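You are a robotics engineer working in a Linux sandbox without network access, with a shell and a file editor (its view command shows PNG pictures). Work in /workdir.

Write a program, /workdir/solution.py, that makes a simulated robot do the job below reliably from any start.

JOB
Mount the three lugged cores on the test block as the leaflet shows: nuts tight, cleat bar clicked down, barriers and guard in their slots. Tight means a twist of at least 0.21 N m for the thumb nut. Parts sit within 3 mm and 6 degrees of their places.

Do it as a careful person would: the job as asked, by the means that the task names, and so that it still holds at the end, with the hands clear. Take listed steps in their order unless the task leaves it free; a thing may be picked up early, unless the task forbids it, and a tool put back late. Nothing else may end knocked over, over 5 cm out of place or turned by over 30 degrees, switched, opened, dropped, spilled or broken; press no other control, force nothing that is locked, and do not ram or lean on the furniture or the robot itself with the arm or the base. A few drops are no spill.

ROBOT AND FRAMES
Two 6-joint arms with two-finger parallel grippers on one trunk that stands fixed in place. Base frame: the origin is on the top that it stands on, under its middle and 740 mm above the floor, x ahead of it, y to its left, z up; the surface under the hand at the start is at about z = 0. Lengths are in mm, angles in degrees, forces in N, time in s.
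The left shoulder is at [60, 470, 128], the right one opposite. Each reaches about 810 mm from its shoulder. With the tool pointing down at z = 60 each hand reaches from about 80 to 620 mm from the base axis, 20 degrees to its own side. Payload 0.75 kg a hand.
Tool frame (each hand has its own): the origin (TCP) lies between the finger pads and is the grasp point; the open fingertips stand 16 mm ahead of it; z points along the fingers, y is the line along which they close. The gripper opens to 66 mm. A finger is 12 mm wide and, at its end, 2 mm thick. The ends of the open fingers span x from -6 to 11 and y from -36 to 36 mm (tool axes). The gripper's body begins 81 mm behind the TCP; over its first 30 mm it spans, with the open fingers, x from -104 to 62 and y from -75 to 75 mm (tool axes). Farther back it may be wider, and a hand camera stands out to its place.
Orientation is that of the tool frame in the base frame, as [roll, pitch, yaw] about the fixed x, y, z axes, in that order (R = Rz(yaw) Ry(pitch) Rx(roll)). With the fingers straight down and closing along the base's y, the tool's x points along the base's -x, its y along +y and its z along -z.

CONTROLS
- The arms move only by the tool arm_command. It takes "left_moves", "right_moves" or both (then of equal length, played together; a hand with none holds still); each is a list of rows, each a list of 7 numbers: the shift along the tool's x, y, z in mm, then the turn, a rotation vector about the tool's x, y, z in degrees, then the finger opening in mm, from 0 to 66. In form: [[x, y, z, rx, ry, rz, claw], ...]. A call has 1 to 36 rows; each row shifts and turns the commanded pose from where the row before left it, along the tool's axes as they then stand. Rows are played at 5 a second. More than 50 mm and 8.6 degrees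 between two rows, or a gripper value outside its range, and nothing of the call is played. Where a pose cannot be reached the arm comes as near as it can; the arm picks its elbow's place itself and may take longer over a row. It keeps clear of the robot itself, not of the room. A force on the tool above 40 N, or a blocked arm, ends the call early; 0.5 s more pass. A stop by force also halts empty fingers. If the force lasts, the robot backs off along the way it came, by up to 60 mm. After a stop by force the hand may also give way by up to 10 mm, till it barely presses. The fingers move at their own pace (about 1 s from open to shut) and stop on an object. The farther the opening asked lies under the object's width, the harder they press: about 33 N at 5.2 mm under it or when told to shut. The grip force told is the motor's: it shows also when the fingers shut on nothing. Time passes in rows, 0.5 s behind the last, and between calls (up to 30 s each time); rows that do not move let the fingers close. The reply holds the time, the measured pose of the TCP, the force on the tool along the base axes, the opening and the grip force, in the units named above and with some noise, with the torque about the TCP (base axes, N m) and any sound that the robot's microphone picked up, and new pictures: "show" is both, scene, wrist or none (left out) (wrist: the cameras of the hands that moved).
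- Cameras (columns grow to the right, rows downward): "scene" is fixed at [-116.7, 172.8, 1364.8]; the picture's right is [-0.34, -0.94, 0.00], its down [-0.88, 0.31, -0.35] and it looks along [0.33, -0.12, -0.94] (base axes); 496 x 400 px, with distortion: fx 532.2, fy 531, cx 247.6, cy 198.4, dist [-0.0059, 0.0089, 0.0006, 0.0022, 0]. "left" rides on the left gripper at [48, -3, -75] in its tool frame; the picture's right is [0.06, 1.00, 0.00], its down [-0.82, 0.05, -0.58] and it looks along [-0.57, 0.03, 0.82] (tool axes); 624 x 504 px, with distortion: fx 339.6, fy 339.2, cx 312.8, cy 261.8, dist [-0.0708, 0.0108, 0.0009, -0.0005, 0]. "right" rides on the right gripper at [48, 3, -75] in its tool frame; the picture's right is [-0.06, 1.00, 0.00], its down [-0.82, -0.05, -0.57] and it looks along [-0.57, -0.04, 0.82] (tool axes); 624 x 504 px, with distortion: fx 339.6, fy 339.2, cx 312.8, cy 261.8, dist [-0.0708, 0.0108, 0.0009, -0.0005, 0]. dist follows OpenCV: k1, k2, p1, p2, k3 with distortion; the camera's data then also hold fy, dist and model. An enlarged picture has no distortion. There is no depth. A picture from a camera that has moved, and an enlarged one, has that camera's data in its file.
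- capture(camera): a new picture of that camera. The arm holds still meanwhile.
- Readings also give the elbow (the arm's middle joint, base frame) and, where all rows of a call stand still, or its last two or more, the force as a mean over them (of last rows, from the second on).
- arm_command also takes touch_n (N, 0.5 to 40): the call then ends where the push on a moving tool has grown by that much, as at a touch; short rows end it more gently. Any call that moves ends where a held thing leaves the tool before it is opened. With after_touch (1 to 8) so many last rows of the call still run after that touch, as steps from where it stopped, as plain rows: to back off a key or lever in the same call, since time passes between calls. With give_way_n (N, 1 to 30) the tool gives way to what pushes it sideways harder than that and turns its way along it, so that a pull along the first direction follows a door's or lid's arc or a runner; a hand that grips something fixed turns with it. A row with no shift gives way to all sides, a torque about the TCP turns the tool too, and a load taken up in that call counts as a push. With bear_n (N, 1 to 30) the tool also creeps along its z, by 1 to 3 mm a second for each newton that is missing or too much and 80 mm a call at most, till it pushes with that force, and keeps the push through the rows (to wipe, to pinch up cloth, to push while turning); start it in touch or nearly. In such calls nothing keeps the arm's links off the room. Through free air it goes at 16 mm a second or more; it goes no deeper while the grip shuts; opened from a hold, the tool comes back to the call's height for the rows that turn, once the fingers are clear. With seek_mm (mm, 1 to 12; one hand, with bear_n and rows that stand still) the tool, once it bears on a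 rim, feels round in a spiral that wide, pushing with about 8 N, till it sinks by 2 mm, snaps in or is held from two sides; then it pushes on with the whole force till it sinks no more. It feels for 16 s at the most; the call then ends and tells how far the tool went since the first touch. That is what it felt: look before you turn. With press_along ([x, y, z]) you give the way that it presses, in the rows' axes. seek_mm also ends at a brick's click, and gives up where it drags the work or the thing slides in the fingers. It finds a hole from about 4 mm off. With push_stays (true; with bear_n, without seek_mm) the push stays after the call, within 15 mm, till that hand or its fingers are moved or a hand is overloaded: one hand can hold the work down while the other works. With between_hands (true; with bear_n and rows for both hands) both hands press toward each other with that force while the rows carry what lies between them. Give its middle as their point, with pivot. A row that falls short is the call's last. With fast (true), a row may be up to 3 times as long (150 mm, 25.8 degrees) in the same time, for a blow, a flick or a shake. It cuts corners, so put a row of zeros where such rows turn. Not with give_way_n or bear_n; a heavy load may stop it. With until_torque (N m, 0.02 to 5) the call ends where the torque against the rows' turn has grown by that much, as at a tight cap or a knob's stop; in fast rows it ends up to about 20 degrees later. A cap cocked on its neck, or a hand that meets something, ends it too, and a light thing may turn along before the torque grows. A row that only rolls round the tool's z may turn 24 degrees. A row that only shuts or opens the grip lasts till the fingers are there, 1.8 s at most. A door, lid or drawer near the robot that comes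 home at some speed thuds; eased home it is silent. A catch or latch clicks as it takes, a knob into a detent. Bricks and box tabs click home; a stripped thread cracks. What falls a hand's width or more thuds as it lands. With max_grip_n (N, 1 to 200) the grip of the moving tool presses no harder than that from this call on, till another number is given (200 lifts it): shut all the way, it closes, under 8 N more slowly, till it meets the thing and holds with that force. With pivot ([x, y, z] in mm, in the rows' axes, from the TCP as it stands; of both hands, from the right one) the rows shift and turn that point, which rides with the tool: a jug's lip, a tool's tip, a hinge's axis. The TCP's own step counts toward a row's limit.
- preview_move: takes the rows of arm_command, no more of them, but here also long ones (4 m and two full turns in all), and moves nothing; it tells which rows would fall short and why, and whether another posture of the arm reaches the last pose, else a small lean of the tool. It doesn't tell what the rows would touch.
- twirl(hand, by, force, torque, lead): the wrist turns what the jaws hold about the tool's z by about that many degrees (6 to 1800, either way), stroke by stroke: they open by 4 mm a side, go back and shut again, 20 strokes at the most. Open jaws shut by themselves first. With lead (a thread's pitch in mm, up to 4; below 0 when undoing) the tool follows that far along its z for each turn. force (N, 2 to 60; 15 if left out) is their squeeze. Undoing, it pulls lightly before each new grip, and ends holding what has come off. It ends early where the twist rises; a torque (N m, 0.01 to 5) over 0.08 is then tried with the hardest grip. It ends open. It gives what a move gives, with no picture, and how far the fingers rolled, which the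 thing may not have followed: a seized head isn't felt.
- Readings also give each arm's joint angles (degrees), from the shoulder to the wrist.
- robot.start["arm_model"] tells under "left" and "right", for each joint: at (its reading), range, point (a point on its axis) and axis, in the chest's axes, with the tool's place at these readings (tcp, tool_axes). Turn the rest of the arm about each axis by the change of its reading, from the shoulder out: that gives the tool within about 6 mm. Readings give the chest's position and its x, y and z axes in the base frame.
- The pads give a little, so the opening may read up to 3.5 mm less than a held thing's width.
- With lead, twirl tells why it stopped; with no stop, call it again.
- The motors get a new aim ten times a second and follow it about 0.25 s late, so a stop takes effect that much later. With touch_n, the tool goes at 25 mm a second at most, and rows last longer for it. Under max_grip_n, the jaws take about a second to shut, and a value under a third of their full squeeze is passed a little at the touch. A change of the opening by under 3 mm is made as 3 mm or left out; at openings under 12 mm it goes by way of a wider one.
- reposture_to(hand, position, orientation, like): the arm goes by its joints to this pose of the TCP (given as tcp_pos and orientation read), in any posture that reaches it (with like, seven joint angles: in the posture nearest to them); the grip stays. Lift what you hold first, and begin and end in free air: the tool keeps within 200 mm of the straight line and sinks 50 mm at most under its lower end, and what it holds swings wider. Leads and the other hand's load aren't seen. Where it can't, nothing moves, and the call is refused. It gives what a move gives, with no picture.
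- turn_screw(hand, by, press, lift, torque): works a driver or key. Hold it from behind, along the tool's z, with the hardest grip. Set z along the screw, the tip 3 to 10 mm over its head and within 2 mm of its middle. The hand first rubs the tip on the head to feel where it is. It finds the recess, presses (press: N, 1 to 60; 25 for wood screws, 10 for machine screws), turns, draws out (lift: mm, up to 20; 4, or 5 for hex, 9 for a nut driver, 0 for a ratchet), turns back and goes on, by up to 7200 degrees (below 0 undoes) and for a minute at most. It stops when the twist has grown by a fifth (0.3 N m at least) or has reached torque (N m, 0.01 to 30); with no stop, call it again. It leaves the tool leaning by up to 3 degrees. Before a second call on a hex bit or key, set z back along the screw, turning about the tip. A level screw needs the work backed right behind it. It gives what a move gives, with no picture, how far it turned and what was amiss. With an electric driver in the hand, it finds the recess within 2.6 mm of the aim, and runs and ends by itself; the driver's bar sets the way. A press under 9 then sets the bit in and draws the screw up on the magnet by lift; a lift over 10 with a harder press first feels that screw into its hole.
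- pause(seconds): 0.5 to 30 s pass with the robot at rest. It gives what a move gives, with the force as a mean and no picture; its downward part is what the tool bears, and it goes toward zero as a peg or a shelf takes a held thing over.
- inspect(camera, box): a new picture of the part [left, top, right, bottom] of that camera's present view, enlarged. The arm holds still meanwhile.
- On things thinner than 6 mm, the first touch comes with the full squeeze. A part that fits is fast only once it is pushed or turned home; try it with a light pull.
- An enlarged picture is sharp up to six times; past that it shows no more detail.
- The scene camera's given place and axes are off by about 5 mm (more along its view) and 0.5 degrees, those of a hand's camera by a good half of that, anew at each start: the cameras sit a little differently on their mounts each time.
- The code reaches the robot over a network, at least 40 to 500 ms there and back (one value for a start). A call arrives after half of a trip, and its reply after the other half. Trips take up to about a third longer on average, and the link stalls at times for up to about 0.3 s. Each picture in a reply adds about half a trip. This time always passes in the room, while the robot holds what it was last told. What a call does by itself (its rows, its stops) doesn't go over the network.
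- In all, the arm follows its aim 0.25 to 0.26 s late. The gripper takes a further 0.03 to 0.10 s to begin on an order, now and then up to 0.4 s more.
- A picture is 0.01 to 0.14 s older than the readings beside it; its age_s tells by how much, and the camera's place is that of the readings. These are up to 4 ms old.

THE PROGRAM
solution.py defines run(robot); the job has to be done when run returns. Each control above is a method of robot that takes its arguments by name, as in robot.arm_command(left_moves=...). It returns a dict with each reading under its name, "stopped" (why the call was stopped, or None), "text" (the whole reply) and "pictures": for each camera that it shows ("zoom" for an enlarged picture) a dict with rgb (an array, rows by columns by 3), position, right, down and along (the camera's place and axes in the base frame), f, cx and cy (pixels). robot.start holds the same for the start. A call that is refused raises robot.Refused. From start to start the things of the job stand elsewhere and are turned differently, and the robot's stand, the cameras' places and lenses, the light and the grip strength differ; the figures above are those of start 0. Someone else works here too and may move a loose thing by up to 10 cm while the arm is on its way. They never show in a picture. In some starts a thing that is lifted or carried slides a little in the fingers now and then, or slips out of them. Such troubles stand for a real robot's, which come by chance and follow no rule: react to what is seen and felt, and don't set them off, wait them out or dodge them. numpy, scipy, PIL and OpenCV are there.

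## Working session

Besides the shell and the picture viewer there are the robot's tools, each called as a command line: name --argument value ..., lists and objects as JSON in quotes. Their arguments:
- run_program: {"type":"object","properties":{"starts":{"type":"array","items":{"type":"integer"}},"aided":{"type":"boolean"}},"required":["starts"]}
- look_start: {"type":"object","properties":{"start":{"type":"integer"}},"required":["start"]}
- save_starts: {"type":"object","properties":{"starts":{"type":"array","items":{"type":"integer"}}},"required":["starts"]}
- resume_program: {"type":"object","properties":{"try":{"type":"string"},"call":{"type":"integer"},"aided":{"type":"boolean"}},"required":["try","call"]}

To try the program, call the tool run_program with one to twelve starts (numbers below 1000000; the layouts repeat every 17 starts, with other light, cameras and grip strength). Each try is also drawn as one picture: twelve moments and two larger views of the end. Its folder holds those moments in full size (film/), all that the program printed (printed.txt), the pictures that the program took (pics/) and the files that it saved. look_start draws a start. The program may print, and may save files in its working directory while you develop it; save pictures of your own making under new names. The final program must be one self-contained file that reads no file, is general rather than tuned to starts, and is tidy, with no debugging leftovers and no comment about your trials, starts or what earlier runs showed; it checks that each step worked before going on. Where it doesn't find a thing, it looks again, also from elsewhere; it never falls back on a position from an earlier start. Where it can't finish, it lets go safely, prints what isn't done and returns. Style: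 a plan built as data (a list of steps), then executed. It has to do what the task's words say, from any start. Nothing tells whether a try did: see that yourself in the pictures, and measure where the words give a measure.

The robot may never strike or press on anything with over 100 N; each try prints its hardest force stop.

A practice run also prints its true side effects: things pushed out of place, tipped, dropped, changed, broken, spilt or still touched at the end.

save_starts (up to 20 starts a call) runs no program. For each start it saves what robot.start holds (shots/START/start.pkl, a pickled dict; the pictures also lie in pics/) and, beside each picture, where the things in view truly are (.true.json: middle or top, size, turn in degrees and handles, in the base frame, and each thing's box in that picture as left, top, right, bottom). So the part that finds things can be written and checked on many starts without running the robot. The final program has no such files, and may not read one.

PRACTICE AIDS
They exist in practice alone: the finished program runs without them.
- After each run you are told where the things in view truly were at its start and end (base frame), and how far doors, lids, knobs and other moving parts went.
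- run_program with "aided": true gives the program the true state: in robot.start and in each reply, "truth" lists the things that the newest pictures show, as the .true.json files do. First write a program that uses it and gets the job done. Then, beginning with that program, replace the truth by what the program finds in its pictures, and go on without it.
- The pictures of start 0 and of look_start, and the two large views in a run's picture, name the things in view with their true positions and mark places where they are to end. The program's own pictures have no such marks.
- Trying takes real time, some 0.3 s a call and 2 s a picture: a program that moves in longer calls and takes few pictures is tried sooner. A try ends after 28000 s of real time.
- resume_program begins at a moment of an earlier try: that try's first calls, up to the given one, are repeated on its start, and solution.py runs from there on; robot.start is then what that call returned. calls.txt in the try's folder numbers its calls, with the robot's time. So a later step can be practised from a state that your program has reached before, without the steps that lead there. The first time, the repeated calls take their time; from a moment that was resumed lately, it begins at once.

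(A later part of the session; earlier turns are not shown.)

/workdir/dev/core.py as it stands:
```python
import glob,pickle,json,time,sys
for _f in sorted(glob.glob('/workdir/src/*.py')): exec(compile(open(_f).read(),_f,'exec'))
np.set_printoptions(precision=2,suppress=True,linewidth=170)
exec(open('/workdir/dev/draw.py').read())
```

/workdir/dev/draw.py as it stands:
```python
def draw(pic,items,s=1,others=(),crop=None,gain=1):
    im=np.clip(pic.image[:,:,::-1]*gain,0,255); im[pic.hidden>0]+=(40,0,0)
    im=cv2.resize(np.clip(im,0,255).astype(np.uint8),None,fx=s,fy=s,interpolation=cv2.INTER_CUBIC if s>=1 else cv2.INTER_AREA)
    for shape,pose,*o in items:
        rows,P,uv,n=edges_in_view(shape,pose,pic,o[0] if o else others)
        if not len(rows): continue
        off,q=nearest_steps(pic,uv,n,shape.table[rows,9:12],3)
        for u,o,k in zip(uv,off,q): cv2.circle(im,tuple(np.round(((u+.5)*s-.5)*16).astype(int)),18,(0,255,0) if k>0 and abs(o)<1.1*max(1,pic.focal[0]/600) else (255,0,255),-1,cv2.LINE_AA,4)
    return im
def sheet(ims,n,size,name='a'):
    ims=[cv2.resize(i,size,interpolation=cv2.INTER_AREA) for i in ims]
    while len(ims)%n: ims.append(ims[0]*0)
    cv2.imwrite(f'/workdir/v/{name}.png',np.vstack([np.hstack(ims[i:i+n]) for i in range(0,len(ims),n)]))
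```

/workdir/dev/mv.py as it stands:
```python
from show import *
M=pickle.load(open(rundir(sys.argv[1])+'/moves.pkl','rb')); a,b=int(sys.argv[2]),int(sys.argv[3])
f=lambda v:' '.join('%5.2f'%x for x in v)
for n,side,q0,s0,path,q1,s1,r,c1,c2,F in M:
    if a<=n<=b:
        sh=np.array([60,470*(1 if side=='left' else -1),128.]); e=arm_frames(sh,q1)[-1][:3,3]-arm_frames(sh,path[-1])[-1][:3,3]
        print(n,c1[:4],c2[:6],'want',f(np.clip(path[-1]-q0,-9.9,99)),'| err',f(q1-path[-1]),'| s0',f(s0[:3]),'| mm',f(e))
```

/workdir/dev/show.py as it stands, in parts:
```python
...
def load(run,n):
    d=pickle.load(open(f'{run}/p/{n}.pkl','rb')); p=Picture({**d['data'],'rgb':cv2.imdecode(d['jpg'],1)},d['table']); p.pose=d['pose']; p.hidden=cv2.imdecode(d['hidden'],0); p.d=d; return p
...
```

View /workdir/runs/023_start8/film.png

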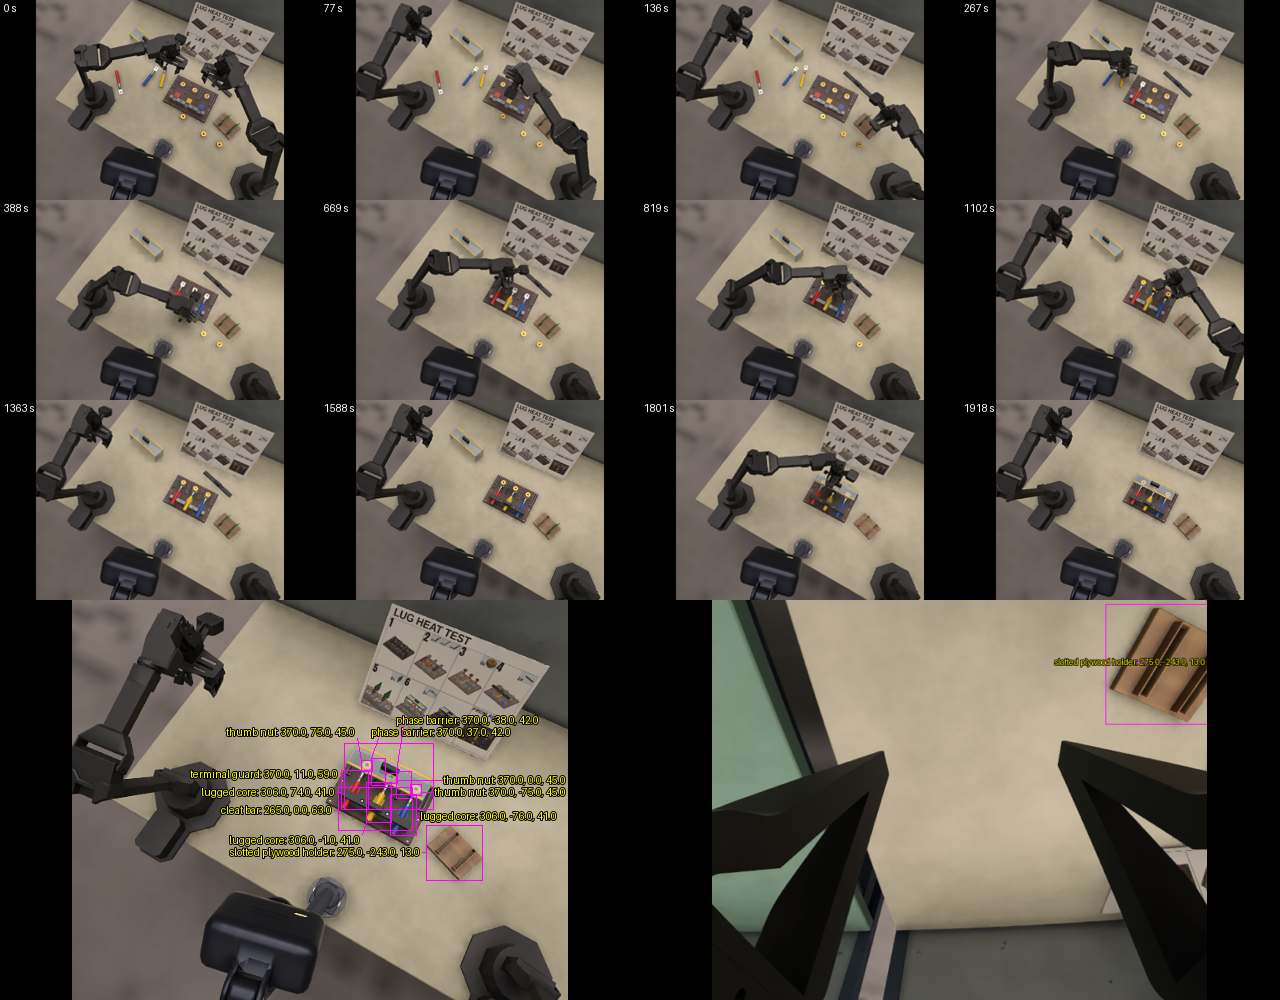

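```bash
cd /workdir; cat runs/023_start8/printed.txt | head -c 600; grep -v "cal \|spot" runs/023_start8/log.txt | sed -n '/^\[693 /,$p' | grep -v " hold " | cut -c1-200 | head -c 5000; echo ======; grep -v "cal \|spot" runs/023_start1/log.txt | sed -n '/STATE 6/,$p' | grep -v " hold " | cut -c1-200 | head -c 9000; grep " tight " runs/023_start1/log.txt | sed 's/.*|//'
```

```text
[693 1774]    block (-0.1 0.9 -0.3 0.0 0.0 0.1) 18 18 part off (-0.5 1.0 5.3 -0.8 2.3 0.4)
[695 1778]    block (0.1 0.9 -0.3 0.0 0.0 0.0) 10 10 part off (-4.0 -1.0 36.2 -1.2 3.5 0.1)
[697 1780]    block (0.0 0.9 -0.4 0.0 0.0 0.1) 16 16 part off (-0.7 0.8 22.4 -0.3 0.3 0.2)
[699 1782]    block (0.1 1.1 -0.3 -0.0 0.0 0.1) 17 17 part off (-0.8 0.9 17.8 -0.1 0.1 0.2)
[704 1789]  settled (0.1 -0.4 1.1) (-0.1 -0.4 0.1)
[706 1793]  lowered 6.0 True F [8.0, -11.0, 10.1]
[707 1793]    block (0.0 0.9 -0.3 0.0 0.0 0.1) 19 19 part off (-1.0 0.8 5.8 0.3 2.6 0.2)
[709 1796]    block (-0.0 0.8 -0.3 0.0 0.0 0.1) 10 10 part off (-3.1 -1.2 37.2 1.3 2.8 -0.2)
[711 1799]    block (0.3 0.8 -0.2 -0.0 0.0 0.1) 13 13 part off (0.2 -0.4 27.8 -0.2 0.0 -0.1)
[713 1801]    block (0.3 1.0 -0.3 -0.0 0.0 0.1) 15 15 part off (-0.4 0.3 17.8 -0.0 -0.2 -0.0)
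[713 1801]  settled (0.3 0.4 -0.2) (0.1 -0.2 0.0)
[715 1805]  lowered 5.9 True F [5.2, -8.5, 11.3]
[716 1805]    block (-0.1 0.9 -0.1 -0.0 -0.0 0.1) 22 22 part off (-0.8 1.4 5.5 -0.6 2.3 0.3)
[719 1814] TROUBLE in mount : the guard doesn't go into its place
[719 1814] STEP guard in its slots
[721 1818] PICK guard right grasp (1.4 0.0 93.3 0.0 172.0 0.0) cost 0.3 0.3 open 38 38 (371.5 4.6 46.3 | 89.3 t3.3) -> (372.8 0.6 12.0 | 89.8 t0.0) 
[723 1825] TROUBLE in sight_part : the guard is no longer where it was
[723 1825] TROUBLE in mount : the right arm can't reach that far
[723 1825] STEP guard in its slots
[729 1840] PICK guard right grasp (0.2 0.0 93.4 0.0 166.0 0.0) cost 0.4 0.4 open 38 38 (382.7 -4.4 10.0 | 89.7 t1.5) -> (372.8 0.6 12.0 | 89.8 t0.0) 
[732 1851]  part (-1.5 3.2 4.9 0.7 -0.0 0.0) 114 143
[734 1854]  part (-1.4 2.7 0.5 1.6 0.0 -0.1) 115 144
[735 1855]  settled (-0.2 0.5 -0.4) (-0.3 -0.0 0.2)
[736 1858]  lowered -0.0 True F [2.5, 2.1, 4.8]
[742 1867]    block (0.0 0.0 0.0 0.0 0.0 0.0) 0 0 part off (-0.4 1.8 57.6 0.2 -0.3 -0.1)
[744 1869]    block (0.1 0.4 -0.1 -0.0 -0.0 -0.0) 13 14 part off (-3.3 -0.9 27.0 -0.2 0.2 0.1)
[746 1872]    block (-0.1 0.3 -0.1 -0.0 -0.0 -0.0) 15 15 part off (-0.2 -1.4 18.1 -0.2 -0.2 -0.1)
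[752 1880]  settled (0.3 -0.3 2.0) (0.1 0.5 -0.0)
[754 1883]  lowered 6.5 True F [5.2, 7.9, 14.5]
[755 1883]    block (0.2 0.5 -0.1 -0.0 -0.0 -0.1) 18 18 part off (7.1 -2.4 5.9 -0.5 -1.2 -0.3)
[757 1887]    block (0.0 0.4 -0.1 -0.0 -0.0 -0.0) 11 11 part off (2.5 -1.2 31.1 -0.2 0.0 -0.2)
[759 1889]    block (0.3 0.0 -0.2 0.0 -0.0 -0.0) 11 11 part off (-0.5 2.9 23.4 0.5 0.6 0.4)
[761 1891]    block (0.0 0.3 -0.2 0.0 -0.0 -0.0) 13 13 part off (1.6 -0.2 18.7 -0.0 -0.1 0.3)
[769 1902]  settled (-0.1 -1.0 1.8) (-0.1 -0.1 0.2)
[770 1904]  lowered 0.8 True F [1.2, 3.9, 5.2]
[771 1904]    block (0.0 0.3 -0.1 0.0 -0.0 -0.0) 15 15 part off (-2.0 -0.1 0.3 0.1 0.0 0.1)
[775 1912]  CHECK guard (2.1 0.5 -0.0 0.1 -0.1 0.0) 125 140
[776 1917] FINISHED
======
[468 1371] STATE 6
[468 1371] STEP cleat bar clicked down
[470 1377] PICK cleat bar right grasp (1.3 0.0 30.8 0.0 172.0 0.0) cost 0.2 0.6 open 38 38 (458.0 -265.2 -0.4 | -7.0 t0.4) -> (213.1 48.8 50.0 | 90.0 t0.0) 
[472 1382]  part (0.1 -0.1 -0.1 -0.4 -0.1 -0.1) 119 119
[474 1384]  part (0.1 0.1 0.2 0.0 0.0 0.0) 119 120
[475 1387]  settled (-0.3 0.1 -0.7) (0.3 -0.0 -0.1)
[476 1389]  lowered 0.0 True F [1.2, -0.4, 4.5]
[482 1402]    block (-0.0 0.2 0.3 0.0 -0.1 -0.0) 156 166 part off (-0.8 2.7 52.6 -0.1 -0.0 0.4)
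[484 1405]    block (-0.2 -0.2 0.3 -0.0 -0.1 -0.0) 128 133 part off (-0.1 -1.9 27.2 0.1 0.1 0.0)
[486 1407]    block (0.2 -0.1 0.4 -0.1 -0.1 -0.0) 114 123 part off (-1.3 -1.7 13.8 0.0 0.1 -0.2)
[490 1413]  settled (-0.2 0.2 2.2) (0.3 0.1 0.3)
[492 1416]  lowered 8.9 True F [0.8, 0.3, 16.8]
[493 1420]  pressed (213.3 50.0 88.2 | 81.0 t171.1) [-1.1, -6.3, 24.1]
[494 1420]    block (0.0 0.1 0.0 -0.1 -0.1 -0.0) 110 122 part off (1.0 -0.2 9.0 -0.5 0.1 -0.2)
[496 1424]    block (-0.1 -0.2 0.1 -0.1 -0.0 0.0) 120 127 part off (-1.3 1.0 18.0 0.2 1.8 -0.0)
[498 1426]    block (-0.2 0.1 0.1 0.0 0.0 -0.0) 123 129 part off (0.1 1.6 21.2 0.2 0.7 -0.0)
[500 1428]    block (0.0 -0.0 -0.2 -0.0 -0.0 -0.0) 117 127 part off (-0.5 0.4 16.7 0.1 0.1 0.0)
[506 1436]  settled (-0.2 0.0 2.0) (-0.3 -0.5 0.1)
[508 1440]  lowered 2.3 True F [0.8, 6.0, 9.6]
[509 1443]  pressed (213.2 49.0 80.5 | 86.9 t169.2) [-1.8, -6.2, 24.0]
[510 1443]    block (0.2 -0.3 -0.0 -0.1 -0.1 -0.0) 97 109 part off (0.6 -0.4 1.3 -0.2 0.1 -0.1)
[514 1451]  CHECK cleat bar (-0.3 0.1 1.8 0.0 -0.2 -0.1) 95 121
[514 1451] STATE 7
[514 1451] STEP barrier between red and yellow
[516 1458] PICK barrier right grasp (0.0 3.0 61.0 -127.3 127.3 0.0) cost 0.1 0.4 open 26 18 (275.6 -183.7 11.4 | -88.4 t0.8) -> (318.1 11.4 12.0 | -90.0 t0.0) RELAY
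[518 1464]  part (1.0 -0.2 0.4 -0.0 -0.6 0.4) 48 55
[520 1466]  part (-0.7 -1.2 0.8 -0.0 0.2 -0.1) 54 73
[521 1468]  settled (-0.1 0.2 0.7) (0.0 0.2 0.2)
[522 1471]  lowered -1.0 True F [1.0, -0.1, 4.0]
[528 1482]    block (-0.2 -0.3 0.2 -0.0 -0.0 0.0) 227 242 part off (0.2 0.1 55.5 -0.2 -0.2 0.1)
[530 1485]    block (-0.0 -0.2 -0.1 0.0 -0.1 0.0) 191 200 part off (0.1 0.5 27.5 0.1 0.0 0.2)
[532 1487]    block (-0.1 -0.3 0.3 0.0 -0.1 -0.0) 177 186 part off (1.1 -0.3 14.6 0.0 0.0 -0.3)
[540 1498]  settled (-0.9 -0.1 -1.3) (-0.1 -0.1 -0.1)
[542 1501]  lowered 1.8 True F [2.4, 5.7, 8.3]
[543 1501]    block (-0.0 -0.1 -0.0 0.0 -0.2 -0.0) 138 162 part off (0.1 -0.9 1.5 0.4 0.2 0.4)
[545 1507] PICK barrier left grasp (0.0 3.0 61.0 -127.3 127.3 0.0) cost 0.3 0.3 open 18 18 (317.1 11.3 13.6 | -89.7 t0.5) -> (318.1 86.4 12.0 | -90.0 t0.0) 
[548 1518]  part (-0.3 0.6 -0.2 -0.1 0.0 0.2) 44 57
[550 1520]  part (0.1 -0.3 -0.3 -0.1 0.1 -0.2) 39 57
[558 1531]  settled (0.2 0.5 -0.1) (0.1 0.2 -0.1)
[559 1533]  lowered 0.5 True F [0.4, -0.6, 4.3]
[565 1543]    block (-0.2 0.0 0.4 0.0 0.1 0.0) 232 252 part off (0.0 0.7 54.7 -0.0 -0.1 -0.3)
[567 1546]    block (0.2 0.3 0.5 0.0 0.0 0.1) 195 205 part off (0.5 -0.8 28.4 0.1 0.1 0.1)
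[569 1548]    block (-0.2 0.5 0.4 0.1 0.1 0.1) 176 188 part off (0.6 -1.1 18.0 -0.2 0.2 -0.5)
[571 1551]  settled (0.4 0.3 -1.7) (-0.2 0.1 0.3)
[573 1555]  lowered 1.0 True F [0.2, -2.6, 10.0]
[574 1555]    block (-0.4 0.2 0.3 0.1 0.2 0.1) 130 160 part off (0.2 0.1 0.6 0.1 -0.2 -0.3)
[578 1562]  CHECK barrier (-0.1 -0.0 1.3 0.4 0.1 -0.6) 43 73
[578 1562] STATE 8
[578 1562] STEP barrier between yellow and blue
[580 1568] PICK barrier right grasp (0.0 3.0 61.0 -127.3 127.3 0.0) cost 0.0 0.4 open 26 18 (277.5 -243.3 10.9 | -88.4 t0.8) -> (318.1 11.4 12.0 | -90.0 t0.0) 
[582 1573]  part (0.5 0.2 -0.0 -0.1 -0.2 0.6) 43 55
[584 1576]  part (-0.1 -1.4 1.6 0.1 0.1 -0.4) 52 73
[587 1580]  settled (-0.3 -0.3 -1.4) (0.0 0.3 -0.2)
[588 1582]  lowered -0.1 True F [1.1, -0.6, 3.7]
[594 1594]    block (0.0 -0.2 0.1 0.0 0.0 0.0) 191 204 part off (-0.9 -0.2 55.1 -0.2 0.1 -0.3)
[596 1597]    block (-0.5 -0.1 0.3 0.0 -0.0 0.1) 157 161 part off (0.9 0.1 26.6 -0.0 -0.1 0.0)
[598 1599]    block (-0.1 -0.2 0.2 0.0 -0.1 0.0) 149 156 part off (0.2 0.4 18.8 0.1 0.1 0.2)
[598 1599]  settled (0.4 -0.2 0.8) (-0.1 -0.1 -0.2)
[599 1602]  lowered 0.7 True F [4.4, 7.3, 7.8]
[600 1602]    block (-0.0 -0.4 -0.1 0.0 -0.1 -0.0) 109 133 part off (-0.6 0.2 0.5 0.1 0.1 0.4)
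[604 1610]  CHECK barrier (-0.2 -0.2 0.4 -0.6 -0.1 0.1) 47 56
[604 1610] STATE 9
[604 1610] STEP guard in its slots
[606 1616] PICK guard left grasp (3.0 0.0 93.0 0.0 180.0 0.0) cost 0.1 0.0 open 38 38 (422.8 460.6 1.5 | 58.6 t0.5) -> (318.1 48.9 12.0 | -90.0 t0.0) 
[608 1621]  part (0.0 0.6 -0.0 0.2 0.0 0.1) 152 152
[610 1623]  part (0.0 0.2 -0.0 -0.3 0.0 -0.0) 152 152
[618 1633]  settled (0.1 -0.6 -1.1) (-0.2 -0.2 0.1)
[619 1636]  lowered 0.9 True F [-0.3, -0.9, 4.6]
[626 1652]    block (-0.0 -0.1 0.0 -0.0 0.0 0.0) 7 7 part off (-0.2 -0.0 55.6 -0.2 0.2 0.0)
[628 1655]    block (0.1 0.3 -0.1 -0.0 0.0 0.0) 11 11 part off (-0.8 0.1 27.1 -0.2 0.1 0.0)
[630 1657]    block (-0.0 -0.1 -0.1 0.0 0.0 -0.0) 9 9 part off (-0.8 0.0 16.5 -0.2 0.1 0.1)
[638 1668]  settled (0.5 0.2 -0.7) (-0.2 0.1 -0.0)
[639 1670]  lowered 0.8 True F [2.0, -2.6, 6.1]
[640 1670]    block (-0.3 -0.1 -0.0 0.0 -0.0 -0.0) 9 9 part off (0.1 0.5 0.3 0.1 0.2 -0.0)
[644 1677]  CHECK guard (0.1 0.5 -0.1 0.1 0.2 -0.1) 152 152
[645 1683] FINISHED
[174 394] STEP thumb nut tight on the red core
 0.50 0.56
[273 725] STEP thumb nut tight on the yellow core
 -0.04 0.05 -0.00 0.28 0.38 0.46 0.53
[374 1052] STEP thumb nut tight on the blue core
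 0.41 0.55
```

```bash
cd /workdir/dev; python3 show.py 023_8 511 522 771 775 n=2 s=1.2; python3 mv.py 023_8 511 523 | cut -c1-220
```

```text
512 sett f want  0.00  0.00  0.00 -0.28  0.10  0.16 | err  0.02  0.13  0.09 -0.18  0.14  0.22 | s0  1.00  1.00  1.00 | mm  0.05 -0.97 -1.69
513 sett f want  0.00  0.00  0.00  0.14 -0.27 -0.16 | err  0.01  0.10 -0.02 -0.13  0.16  0.18 | s0  0.95  0.85  0.82 | mm  0.13 -0.65 -0.88
514 sett f want  0.00  0.00  0.00  0.12 -0.17 -0.16 | err  0.01  0.01  0.54  0.15 -0.68 -0.14 | s0  0.93  0.73  0.87 | mm -0.48  0.74 -2.99
515 glid settle want -0.07 -0.19 -0.58  0.00  0.77  0.04 | err -0.18  0.18 -0.52  0.20  0.91 -0.47 | s0  0.88  0.72 -0.26 | mm  0.49 -2.12  0.45
516 sett f want  0.00  0.00  0.00  0.26 -0.53  0.15 | err -0.02  0.01 -0.48  0.03  0.17 -0.13 | s0 -0.40 -1.00 -1.00 | mm  0.56  0.88  2.59
517 glid settle want  0.20 -0.19  1.00 -0.48 -0.55  0.45 | err -0.19  0.12 -0.15 -0.10 -0.26 -0.02 | s0 -0.34 -1.00  0.00 | mm  2.52  0.05 -0.15
518 sett f want  0.00  0.00  0.00  0.57  0.30 -0.21 | err  0.04 -0.08  0.25 -0.26 -0.17  0.28 | s0  1.00 -1.00  1.00 | mm  0.32 -0.37 -0.29
519 sett f want  0.00  0.00  0.00  0.16 -0.04 -0.18 | err  0.00  0.00 -0.02  0.33  0.21 -0.54 | s0  0.88 -0.91  0.47 | mm -1.26 -0.12 -0.35
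520 glid rise want  0.00  0.32  2.62 -0.17 -2.81  0.88 | err -0.31 -0.68  0.20 -0.82 -0.70  0.34 | s0  0.87 -0.91  0.51 | mm  6.04 -0.64  7.05
521 glid rise want -0.00  0.08  0.43 -0.04 -0.48  0.16 | err -0.01 -0.07 -0.44  0.04  0.48 -0.16 | s0  1.00  1.00  1.00 | mm  0.08 -0.02  2.91
523 glid rise want  0.00 -0.15 -7.17  0.40  6.97 -2.27 | err  0.48  0.49  1.03  0.64 -0.08  0.08 | s0  1.00  1.00  1.00 | mm -7.44  0.75 -11.56
```

View /workdir/v/a.png

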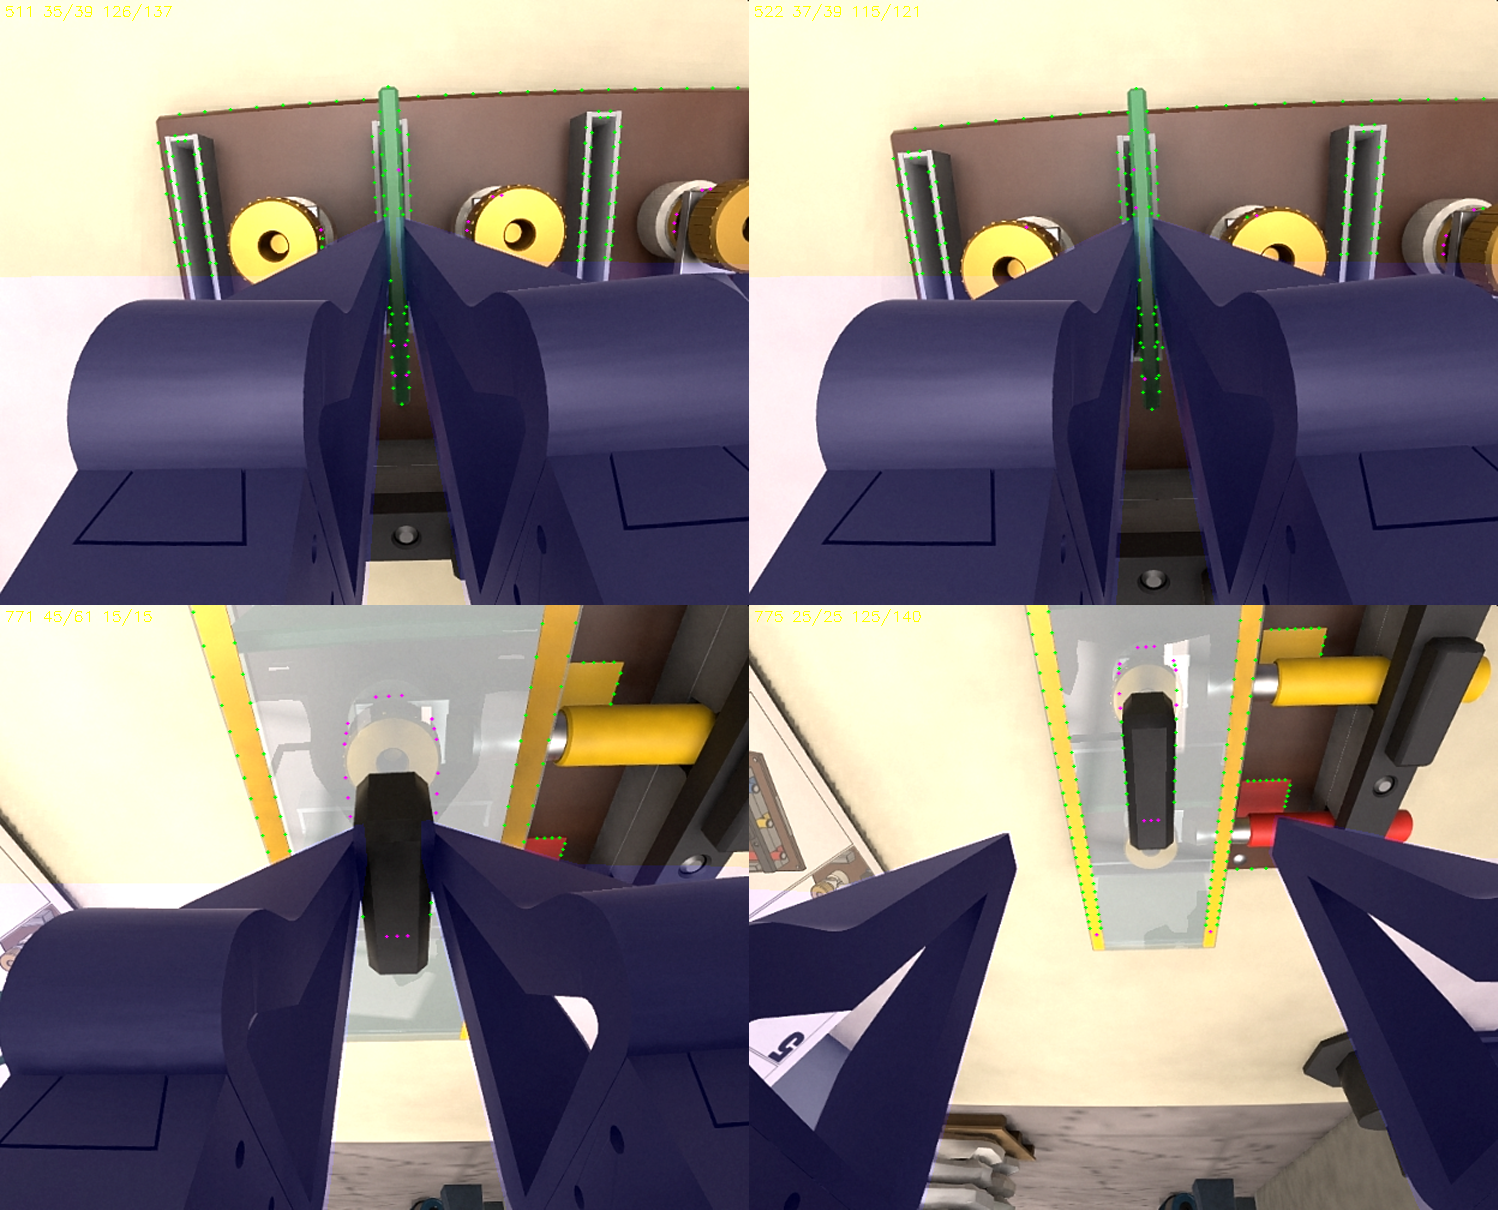

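```bash
cd /workdir/dev; ls ../runs/023_start8/p | sort -n | tr '\n' ' ' | cut -c1-900; python3 show.py 023_8 567 570 579 586 588 617 n=3 s=1 raw=1
```

```text
0.pkl s126.pkl s156.pkl s259.pkl s3.pkl s32.pkl s363.pkl s463.pkl s495.pkl s565.pkl s569.pkl s582.pkl s619.pkl s651.pkl s721.pkl s725.pkl s93.pkl 5.pkl 7.pkl 9.pkl 11.pkl 13.pkl 16.pkl 19.pkl 21.pkl 23.pkl 25.pkl 28.pkl 30.pkl 34.pkl 37.pkl 39.pkl 41.pkl 43.pkl 45.pkl 47.pkl 50.pkl 52.pkl 54.pkl 56.pkl 59.pkl 61.pkl 64.pkl 66.pkl 76.pkl 79.pkl 81.pkl 83.pkl 86.pkl 90.pkl 95.pkl 97.pkl 103.pkl 105.pkl 107.pkl 109.pkl 120.pkl 124.pkl 128.pkl 130.pkl 136.pkl 138.pkl 140.pkl 142.pkl 150.pkl 154.pkl 158.pkl 160.pkl 167.pkl 169.pkl 171.pkl 173.pkl 176.pkl 180.pkl 183.pkl 257.pkl 261.pkl 263.pkl 269.pkl 271.pkl 273.pkl 275.pkl 285.pkl 289.pkl 293.pkl 361.pkl 365.pkl 367.pkl 374.pkl 376.pkl 378.pkl 380.pkl 388.pkl 392.pkl 395.pkl 461.pkl 465.pkl 467.pkl 475.pkl 477.pkl 479.pkl 481.pkl 489.pkl 493.pkl 497.pkl 499.pkl 505.pkl 507.pkl 509.pkl 511.pkl 522.pkl 524.pkl 526.pkl 528.pkl 533.pkl 535.pkl Traceback (most recent call last):
  File "/workdir/dev/show.py", line 12, in <module>
    p=load(run,int(a)); best={}
  File "/workdir/dev/show.py", line 4, in load
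    d=pickle.load(open(f'{run}/p/{n}.pkl','rb')); p=Picture({**d['data'],'rgb':cv2.imdecode(d['jpg'],1)},d['table']); p.pose=d['pose']; p.hidden=cv2.imdecode(d['hidden'],0); p.d=d; return p
                  ~~~~^^^^^^^^^^^^^^^^^^^^^^^^^
FileNotFoundError: [Errno 2] No such file or directory: '/workdir/runs/023_start8/p/570.pkl'
```

```bash
cd /workdir/dev; ls ../runs/023_start8/p | sort -n | tr '\n' ' ' | cut -c900-1400; python3 show.py 023_8 567 571 579 586 n=2 s=1.2 raw=1
```

```text
 537.pkl 539.pkl 549.pkl 551.pkl 553.pkl 555.pkl 559.pkl 567.pkl 571.pkl 574.pkl 577.pkl 579.pkl 584.pkl 586.pkl 588.pkl 596.pkl 598.pkl 600.pkl 602.pkl 613.pkl 617.pkl 621.pkl 623.pkl 631.pkl 633.pkl 635.pkl 637.pkl 645.pkl 649.pkl 653.pkl 655.pkl 661.pkl 663.pkl 665.pkl 667.pkl 677.pkl 679.pkl 681.pkl 683.pkl 693.pkl 695.pkl 697.pkl 699.pkl 707.pkl 709.pkl 711.pkl 713.pkl 716.pkl 723.pkl 727.pkl 729.pkl 732.pkl 734.pkl 740.pkl 742.pkl 744.pkl 746.pkl 755.pkl 757.pkl 759.pkl 761.pkl 771.pkl 775.
```

View /workdir/v/a.png

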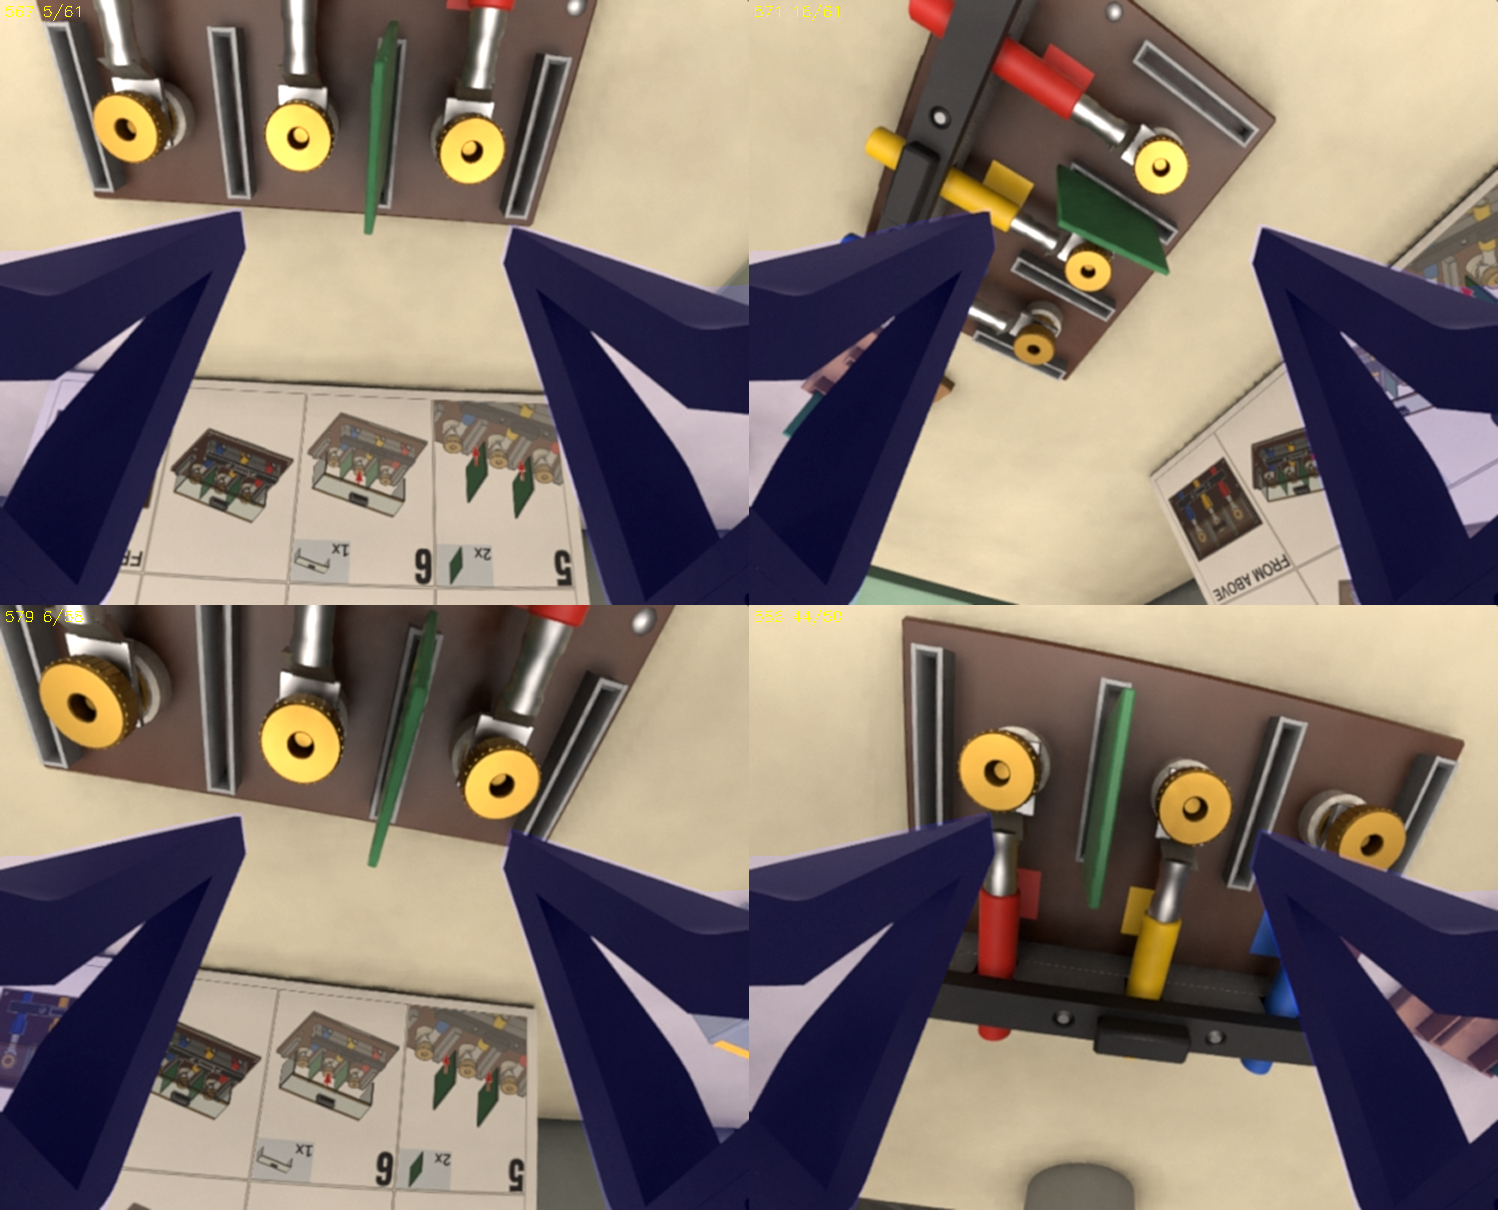

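```bash
cd /workdir/dev; cat mv.py; cat > st1.py <<'E'
from core import *
np.set_printoptions(precision=2,suppress=True,linewidth=170)
R=[]
for r in ('023_start1','023_start8'):
    for n,side,q0,s0,path,q1,s1,ok,f1,f2,F in pickle.load(open(f'/workdir/runs/{r}/moves.pkl','rb')):
        R.append((f1,f2,path[-1]-q0,q1-path[-1],s0,q0,n,r))
W=[r for r in R if r[0]=='settle']
E=np.array([r[3] for r in W]); S=np.array([r[4] for r in W]); D=np.array([r[2] for r in W])
print(len(W),'rms',np.sqrt((E**2).mean(0)),'frac>.2',(abs(E)>.2).mean(0))
for j in range(3):
    for lo,hi in((0,.3),(.3,.7),(.7,.95),(.95,1.01)):
        m=(abs(S[:,j])>=lo)&(abs(S[:,j])<hi)
        if m.any(): e=E[m,j]*np.sign(S[m,j]); print(j,lo,hi,m.sum(),'mean %.2f rms %.2f'%(e.mean(),np.sqrt((e**2).mean())),'max',e.min().round(2),e.max().round(2))
for j in (3,4,5):
    for same in (1,-1):
        m=(abs(D[:,j])>.07)&(np.sign(D[:,j])*np.sign(S[:,j])==same); e=E[m,j]*np.sign(D[m,j]); print(j,same,m.sum(),'mean %.2f sd %.2f'%(e.mean(),e.std()))
    m=abs(D[:,j])<.07; print(j,'still',m.sum(),E[m,j].std().round(2))
E
python3 st1.py; python3 mv.py 023_8 663 693 | cut -c1-200
```

```text
from show import *
M=pickle.load(open(rundir(sys.argv[1])+'/moves.pkl','rb')); a,b=int(sys.argv[2]),int(sys.argv[3])
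f=lambda v:' '.join('%5.2f'%x for x in v)
for n,side,q0,s0,path,q1,s1,r,c1,c2,F in M:
    if a<=n<=b:
        sh=np.array([60,470*(1 if side=='left' else -1),128.]); e=arm_frames(sh,q1)[-1][:3,3]-arm_frames(sh,path[-1])[-1][:3,3]
        print(n,c1[:4],c2[:6],'want',f(np.clip(path[-1]-q0,-9.9,99)),'| err',f(q1-path[-1]),'| s0',f(s0[:3]),'| mm',f(e))
169 rms [0.05 0.12 0.19 0.17 0.25 0.21] frac>.2 [0.01 0.12 0.18 0.2  0.36 0.33]
0 0 0.3 13 mean 0.00 rms 0.03 max -0.1 0.03
0 0.3 0.7 54 mean 0.02 rms 0.03 max -0.02 0.17
0 0.7 0.95 59 mean 0.01 rms 0.02 max -0.02 0.09
0 0.95 1.01 43 mean 0.05 rms 0.09 max -0.01 0.32
1 0 0.3 1 mean -0.02 rms 0.02 max -0.02 -0.02
1 0.3 0.7 46 mean 0.03 rms 0.06 max -0.02 0.3
1 0.7 0.95 70 mean 0.06 rms 0.11 max -0.02 0.46
1 0.95 1.01 52 mean 0.11 rms 0.16 max -0.01 0.51
2 0 0.3 29 mean -0.00 rms 0.06 max -0.08 0.2
2 0.3 0.7 35 mean 0.09 rms 0.22 max -0.02 0.87
2 0.7 0.95 35 mean 0.08 rms 0.17 max -0.06 0.54
2 0.95 1.01 70 mean 0.13 rms 0.23 max -0.35 1.02
3 1 57 mean 0.03 sd 0.18
3 -1 76 mean -0.04 sd 0.15
3 still 36 0.16
4 1 67 mean 0.00 sd 0.23
4 -1 77 mean 0.00 sd 0.26
4 still 25 0.22
5 1 64 mean 0.01 sd 0.24
5 -1 65 mean -0.02 sd 0.21
5 still 40 0.14
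664 glid line_u want  0.26 -1.47  7.59 -0.44 -6.04  0.79 | err  0.12 -0.26  0.24  0.03 -0.00  0.13 | s0 -1.00  1.00  1.00 | mm  0.62  1.35  1.19
666 glid line_u want -0.12  0.18  1.82 -0.04 -1.97  0.03 | err  0.09  0.22 -0.41 -0.05  0.18  0.02 | s0  0.60 -1.00  1.00 | mm  1.05 -0.19  0.08
668 sett f want  0.00  0.00  0.00 -0.13  0.15  0.04 | err -0.04 -0.00  0.27 -0.27 -0.20 -0.03 | s0 -1.00  0.73  1.00 | mm -1.18 -0.55 -1.32
669 sett f want  0.00  0.00  0.00  0.34 -0.07  0.02 | err -0.01  0.15  0.01  0.01  0.27  0.07 | s0 -0.87  0.74  0.43 | mm -0.63  0.78 -1.64
670 glid settle want -0.04 -0.36  0.12  0.10 -0.34 -0.12 | err  0.01  0.34 -0.02  0.12  0.13  0.04 | s0 -0.84  0.55  0.41 | mm  0.18  0.65 -3.29
671 glid settle want -0.01 -0.34  0.02 -0.12 -0.13 -0.04 | err  0.04  0.06 -0.01 -0.06 -0.36  0.05 | s0 -1.00 -1.00  1.00 | mm  0.87 -0.95 -0.43
672 sett f want  0.00  0.00  0.00 -0.01  0.35 -0.01 | err -0.01 -0.05  0.04 -0.01  0.42 -0.09 | s0 -1.00 -1.00  1.00 | mm -1.03  1.21  0.15
673 sett f want  0.00  0.00  0.00  0.03 -0.44  0.08 | err  0.01 -0.05  0.03 -0.21 -0.26  0.03 | s0 -0.97 -0.93  0.92 | mm -0.05 -1.02  0.44
674 sett f want  0.00  0.00  0.00  0.19  0.25 -0.02 | err -0.03 -0.06  0.22 -0.01 -0.19 -0.00 | s0 -1.00 -0.88  0.86 | mm -0.36 -0.15 -0.54
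675 glid rise want  0.00  0.12  3.21 -0.04 -3.33  0.28 | err -0.00 -0.53 -0.22  0.04 -0.20  0.04 | s0 -0.88 -0.80  0.41 | mm  1.06 -1.32  6.54
676 glid rise want  0.00  0.04  0.51 -0.01 -0.54  0.05 | err -0.01 -0.12 -0.19 -0.09 -0.04  0.06 | s0 -0.88  1.00  1.00 | mm  0.19 -0.96  2.31
678 glid rise want  0.00  0.28 -7.97  0.08  7.65 -0.66 | err -0.21  0.61  0.33  0.25  0.61 -0.06 | s0 -0.85  1.00  1.00 | mm -2.74  1.74 -8.26
680 glid line_u want  0.82 -3.09  7.46 -1.81 -7.06  1.38 | err -0.08  0.70 -0.05  0.20 -0.03  0.03 | s0 -0.15  0.25 -1.00 | mm  0.07 -0.28 -6.62
682 glid line_u want  0.08 -0.65  1.87 -0.24 -1.83  0.18 | err -0.04 -0.07  0.15 -0.14 -0.24  0.12 | s0  1.00 -1.00  1.00 | mm -0.50 -0.73 -0.00
684 sett f want  0.00  0.00  0.00  0.21  0.11 -0.15 | err  0.22 -0.01 -0.01 -0.01  0.17 -0.35 | s0  1.00 -0.92  1.00 | mm  1.42  1.60  0.05
685 sett f want  0.00  0.00  0.00 -0.43 -0.13  0.59 | err  0.00 -0.04  0.02  0.24  0.13 -0.28 | s0  0.28 -0.90  1.00 | mm  0.36  0.86  0.11
686 sett f want  0.00  0.00  0.00 -0.24 -0.13  0.28 | err  0.03 -0.05 -0.02  0.02  0.13  0.01 | s0  0.27 -0.86  0.97 | mm  0.09  0.50  0.51
687 sett f want  0.00  0.00  0.00 -0.08 -0.09  0.02 | err  0.00 -0.02 -0.01  0.08  0.10 -0.02 | s0  0.17 -0.80  1.00 | mm  0.04  0.41  0.18
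688 sett f want  0.00  0.00  0.00 -0.08 -0.08  0.02 | err  0.00  0.02 -0.04 -0.61 -0.01  0.58 | s0  0.17 -0.77  1.00 | mm -1.55 -1.39  0.36
689 sett f want  0.00  0.00  0.00  0.61  0.05 -0.59 | err  0.01 -0.03  0.20  0.06 -0.45 -0.35 | s0  0.17 -0.79  1.00 | mm  0.76 -0.47 -0.66
690 sett f want  0.00  0.00  0.00 -0.09  0.25  0.38 | err  0.01 -0.04  0.01 -0.09  0.06  0.04 | s0  0.14 -0.76  0.59 | mm -0.30  0.06  0.39
691 glid rise want  0.00  0.34  3.12 -0.10 -3.44  0.44 | err  0.04 -0.23 -0.72 -0.16  0.04 -0.12 | s0  0.10 -0.70  0.57 | mm  1.47 -2.31  6.51
692 glid rise want  0.00  0.07  0.46 -0.02 -0.52  0.07 | err  0.03 -0.05 -0.25 -0.11  0.01  0.02 | s0 -0.03  1.00  1.00 | mm  0.48 -0.84  2.04
```

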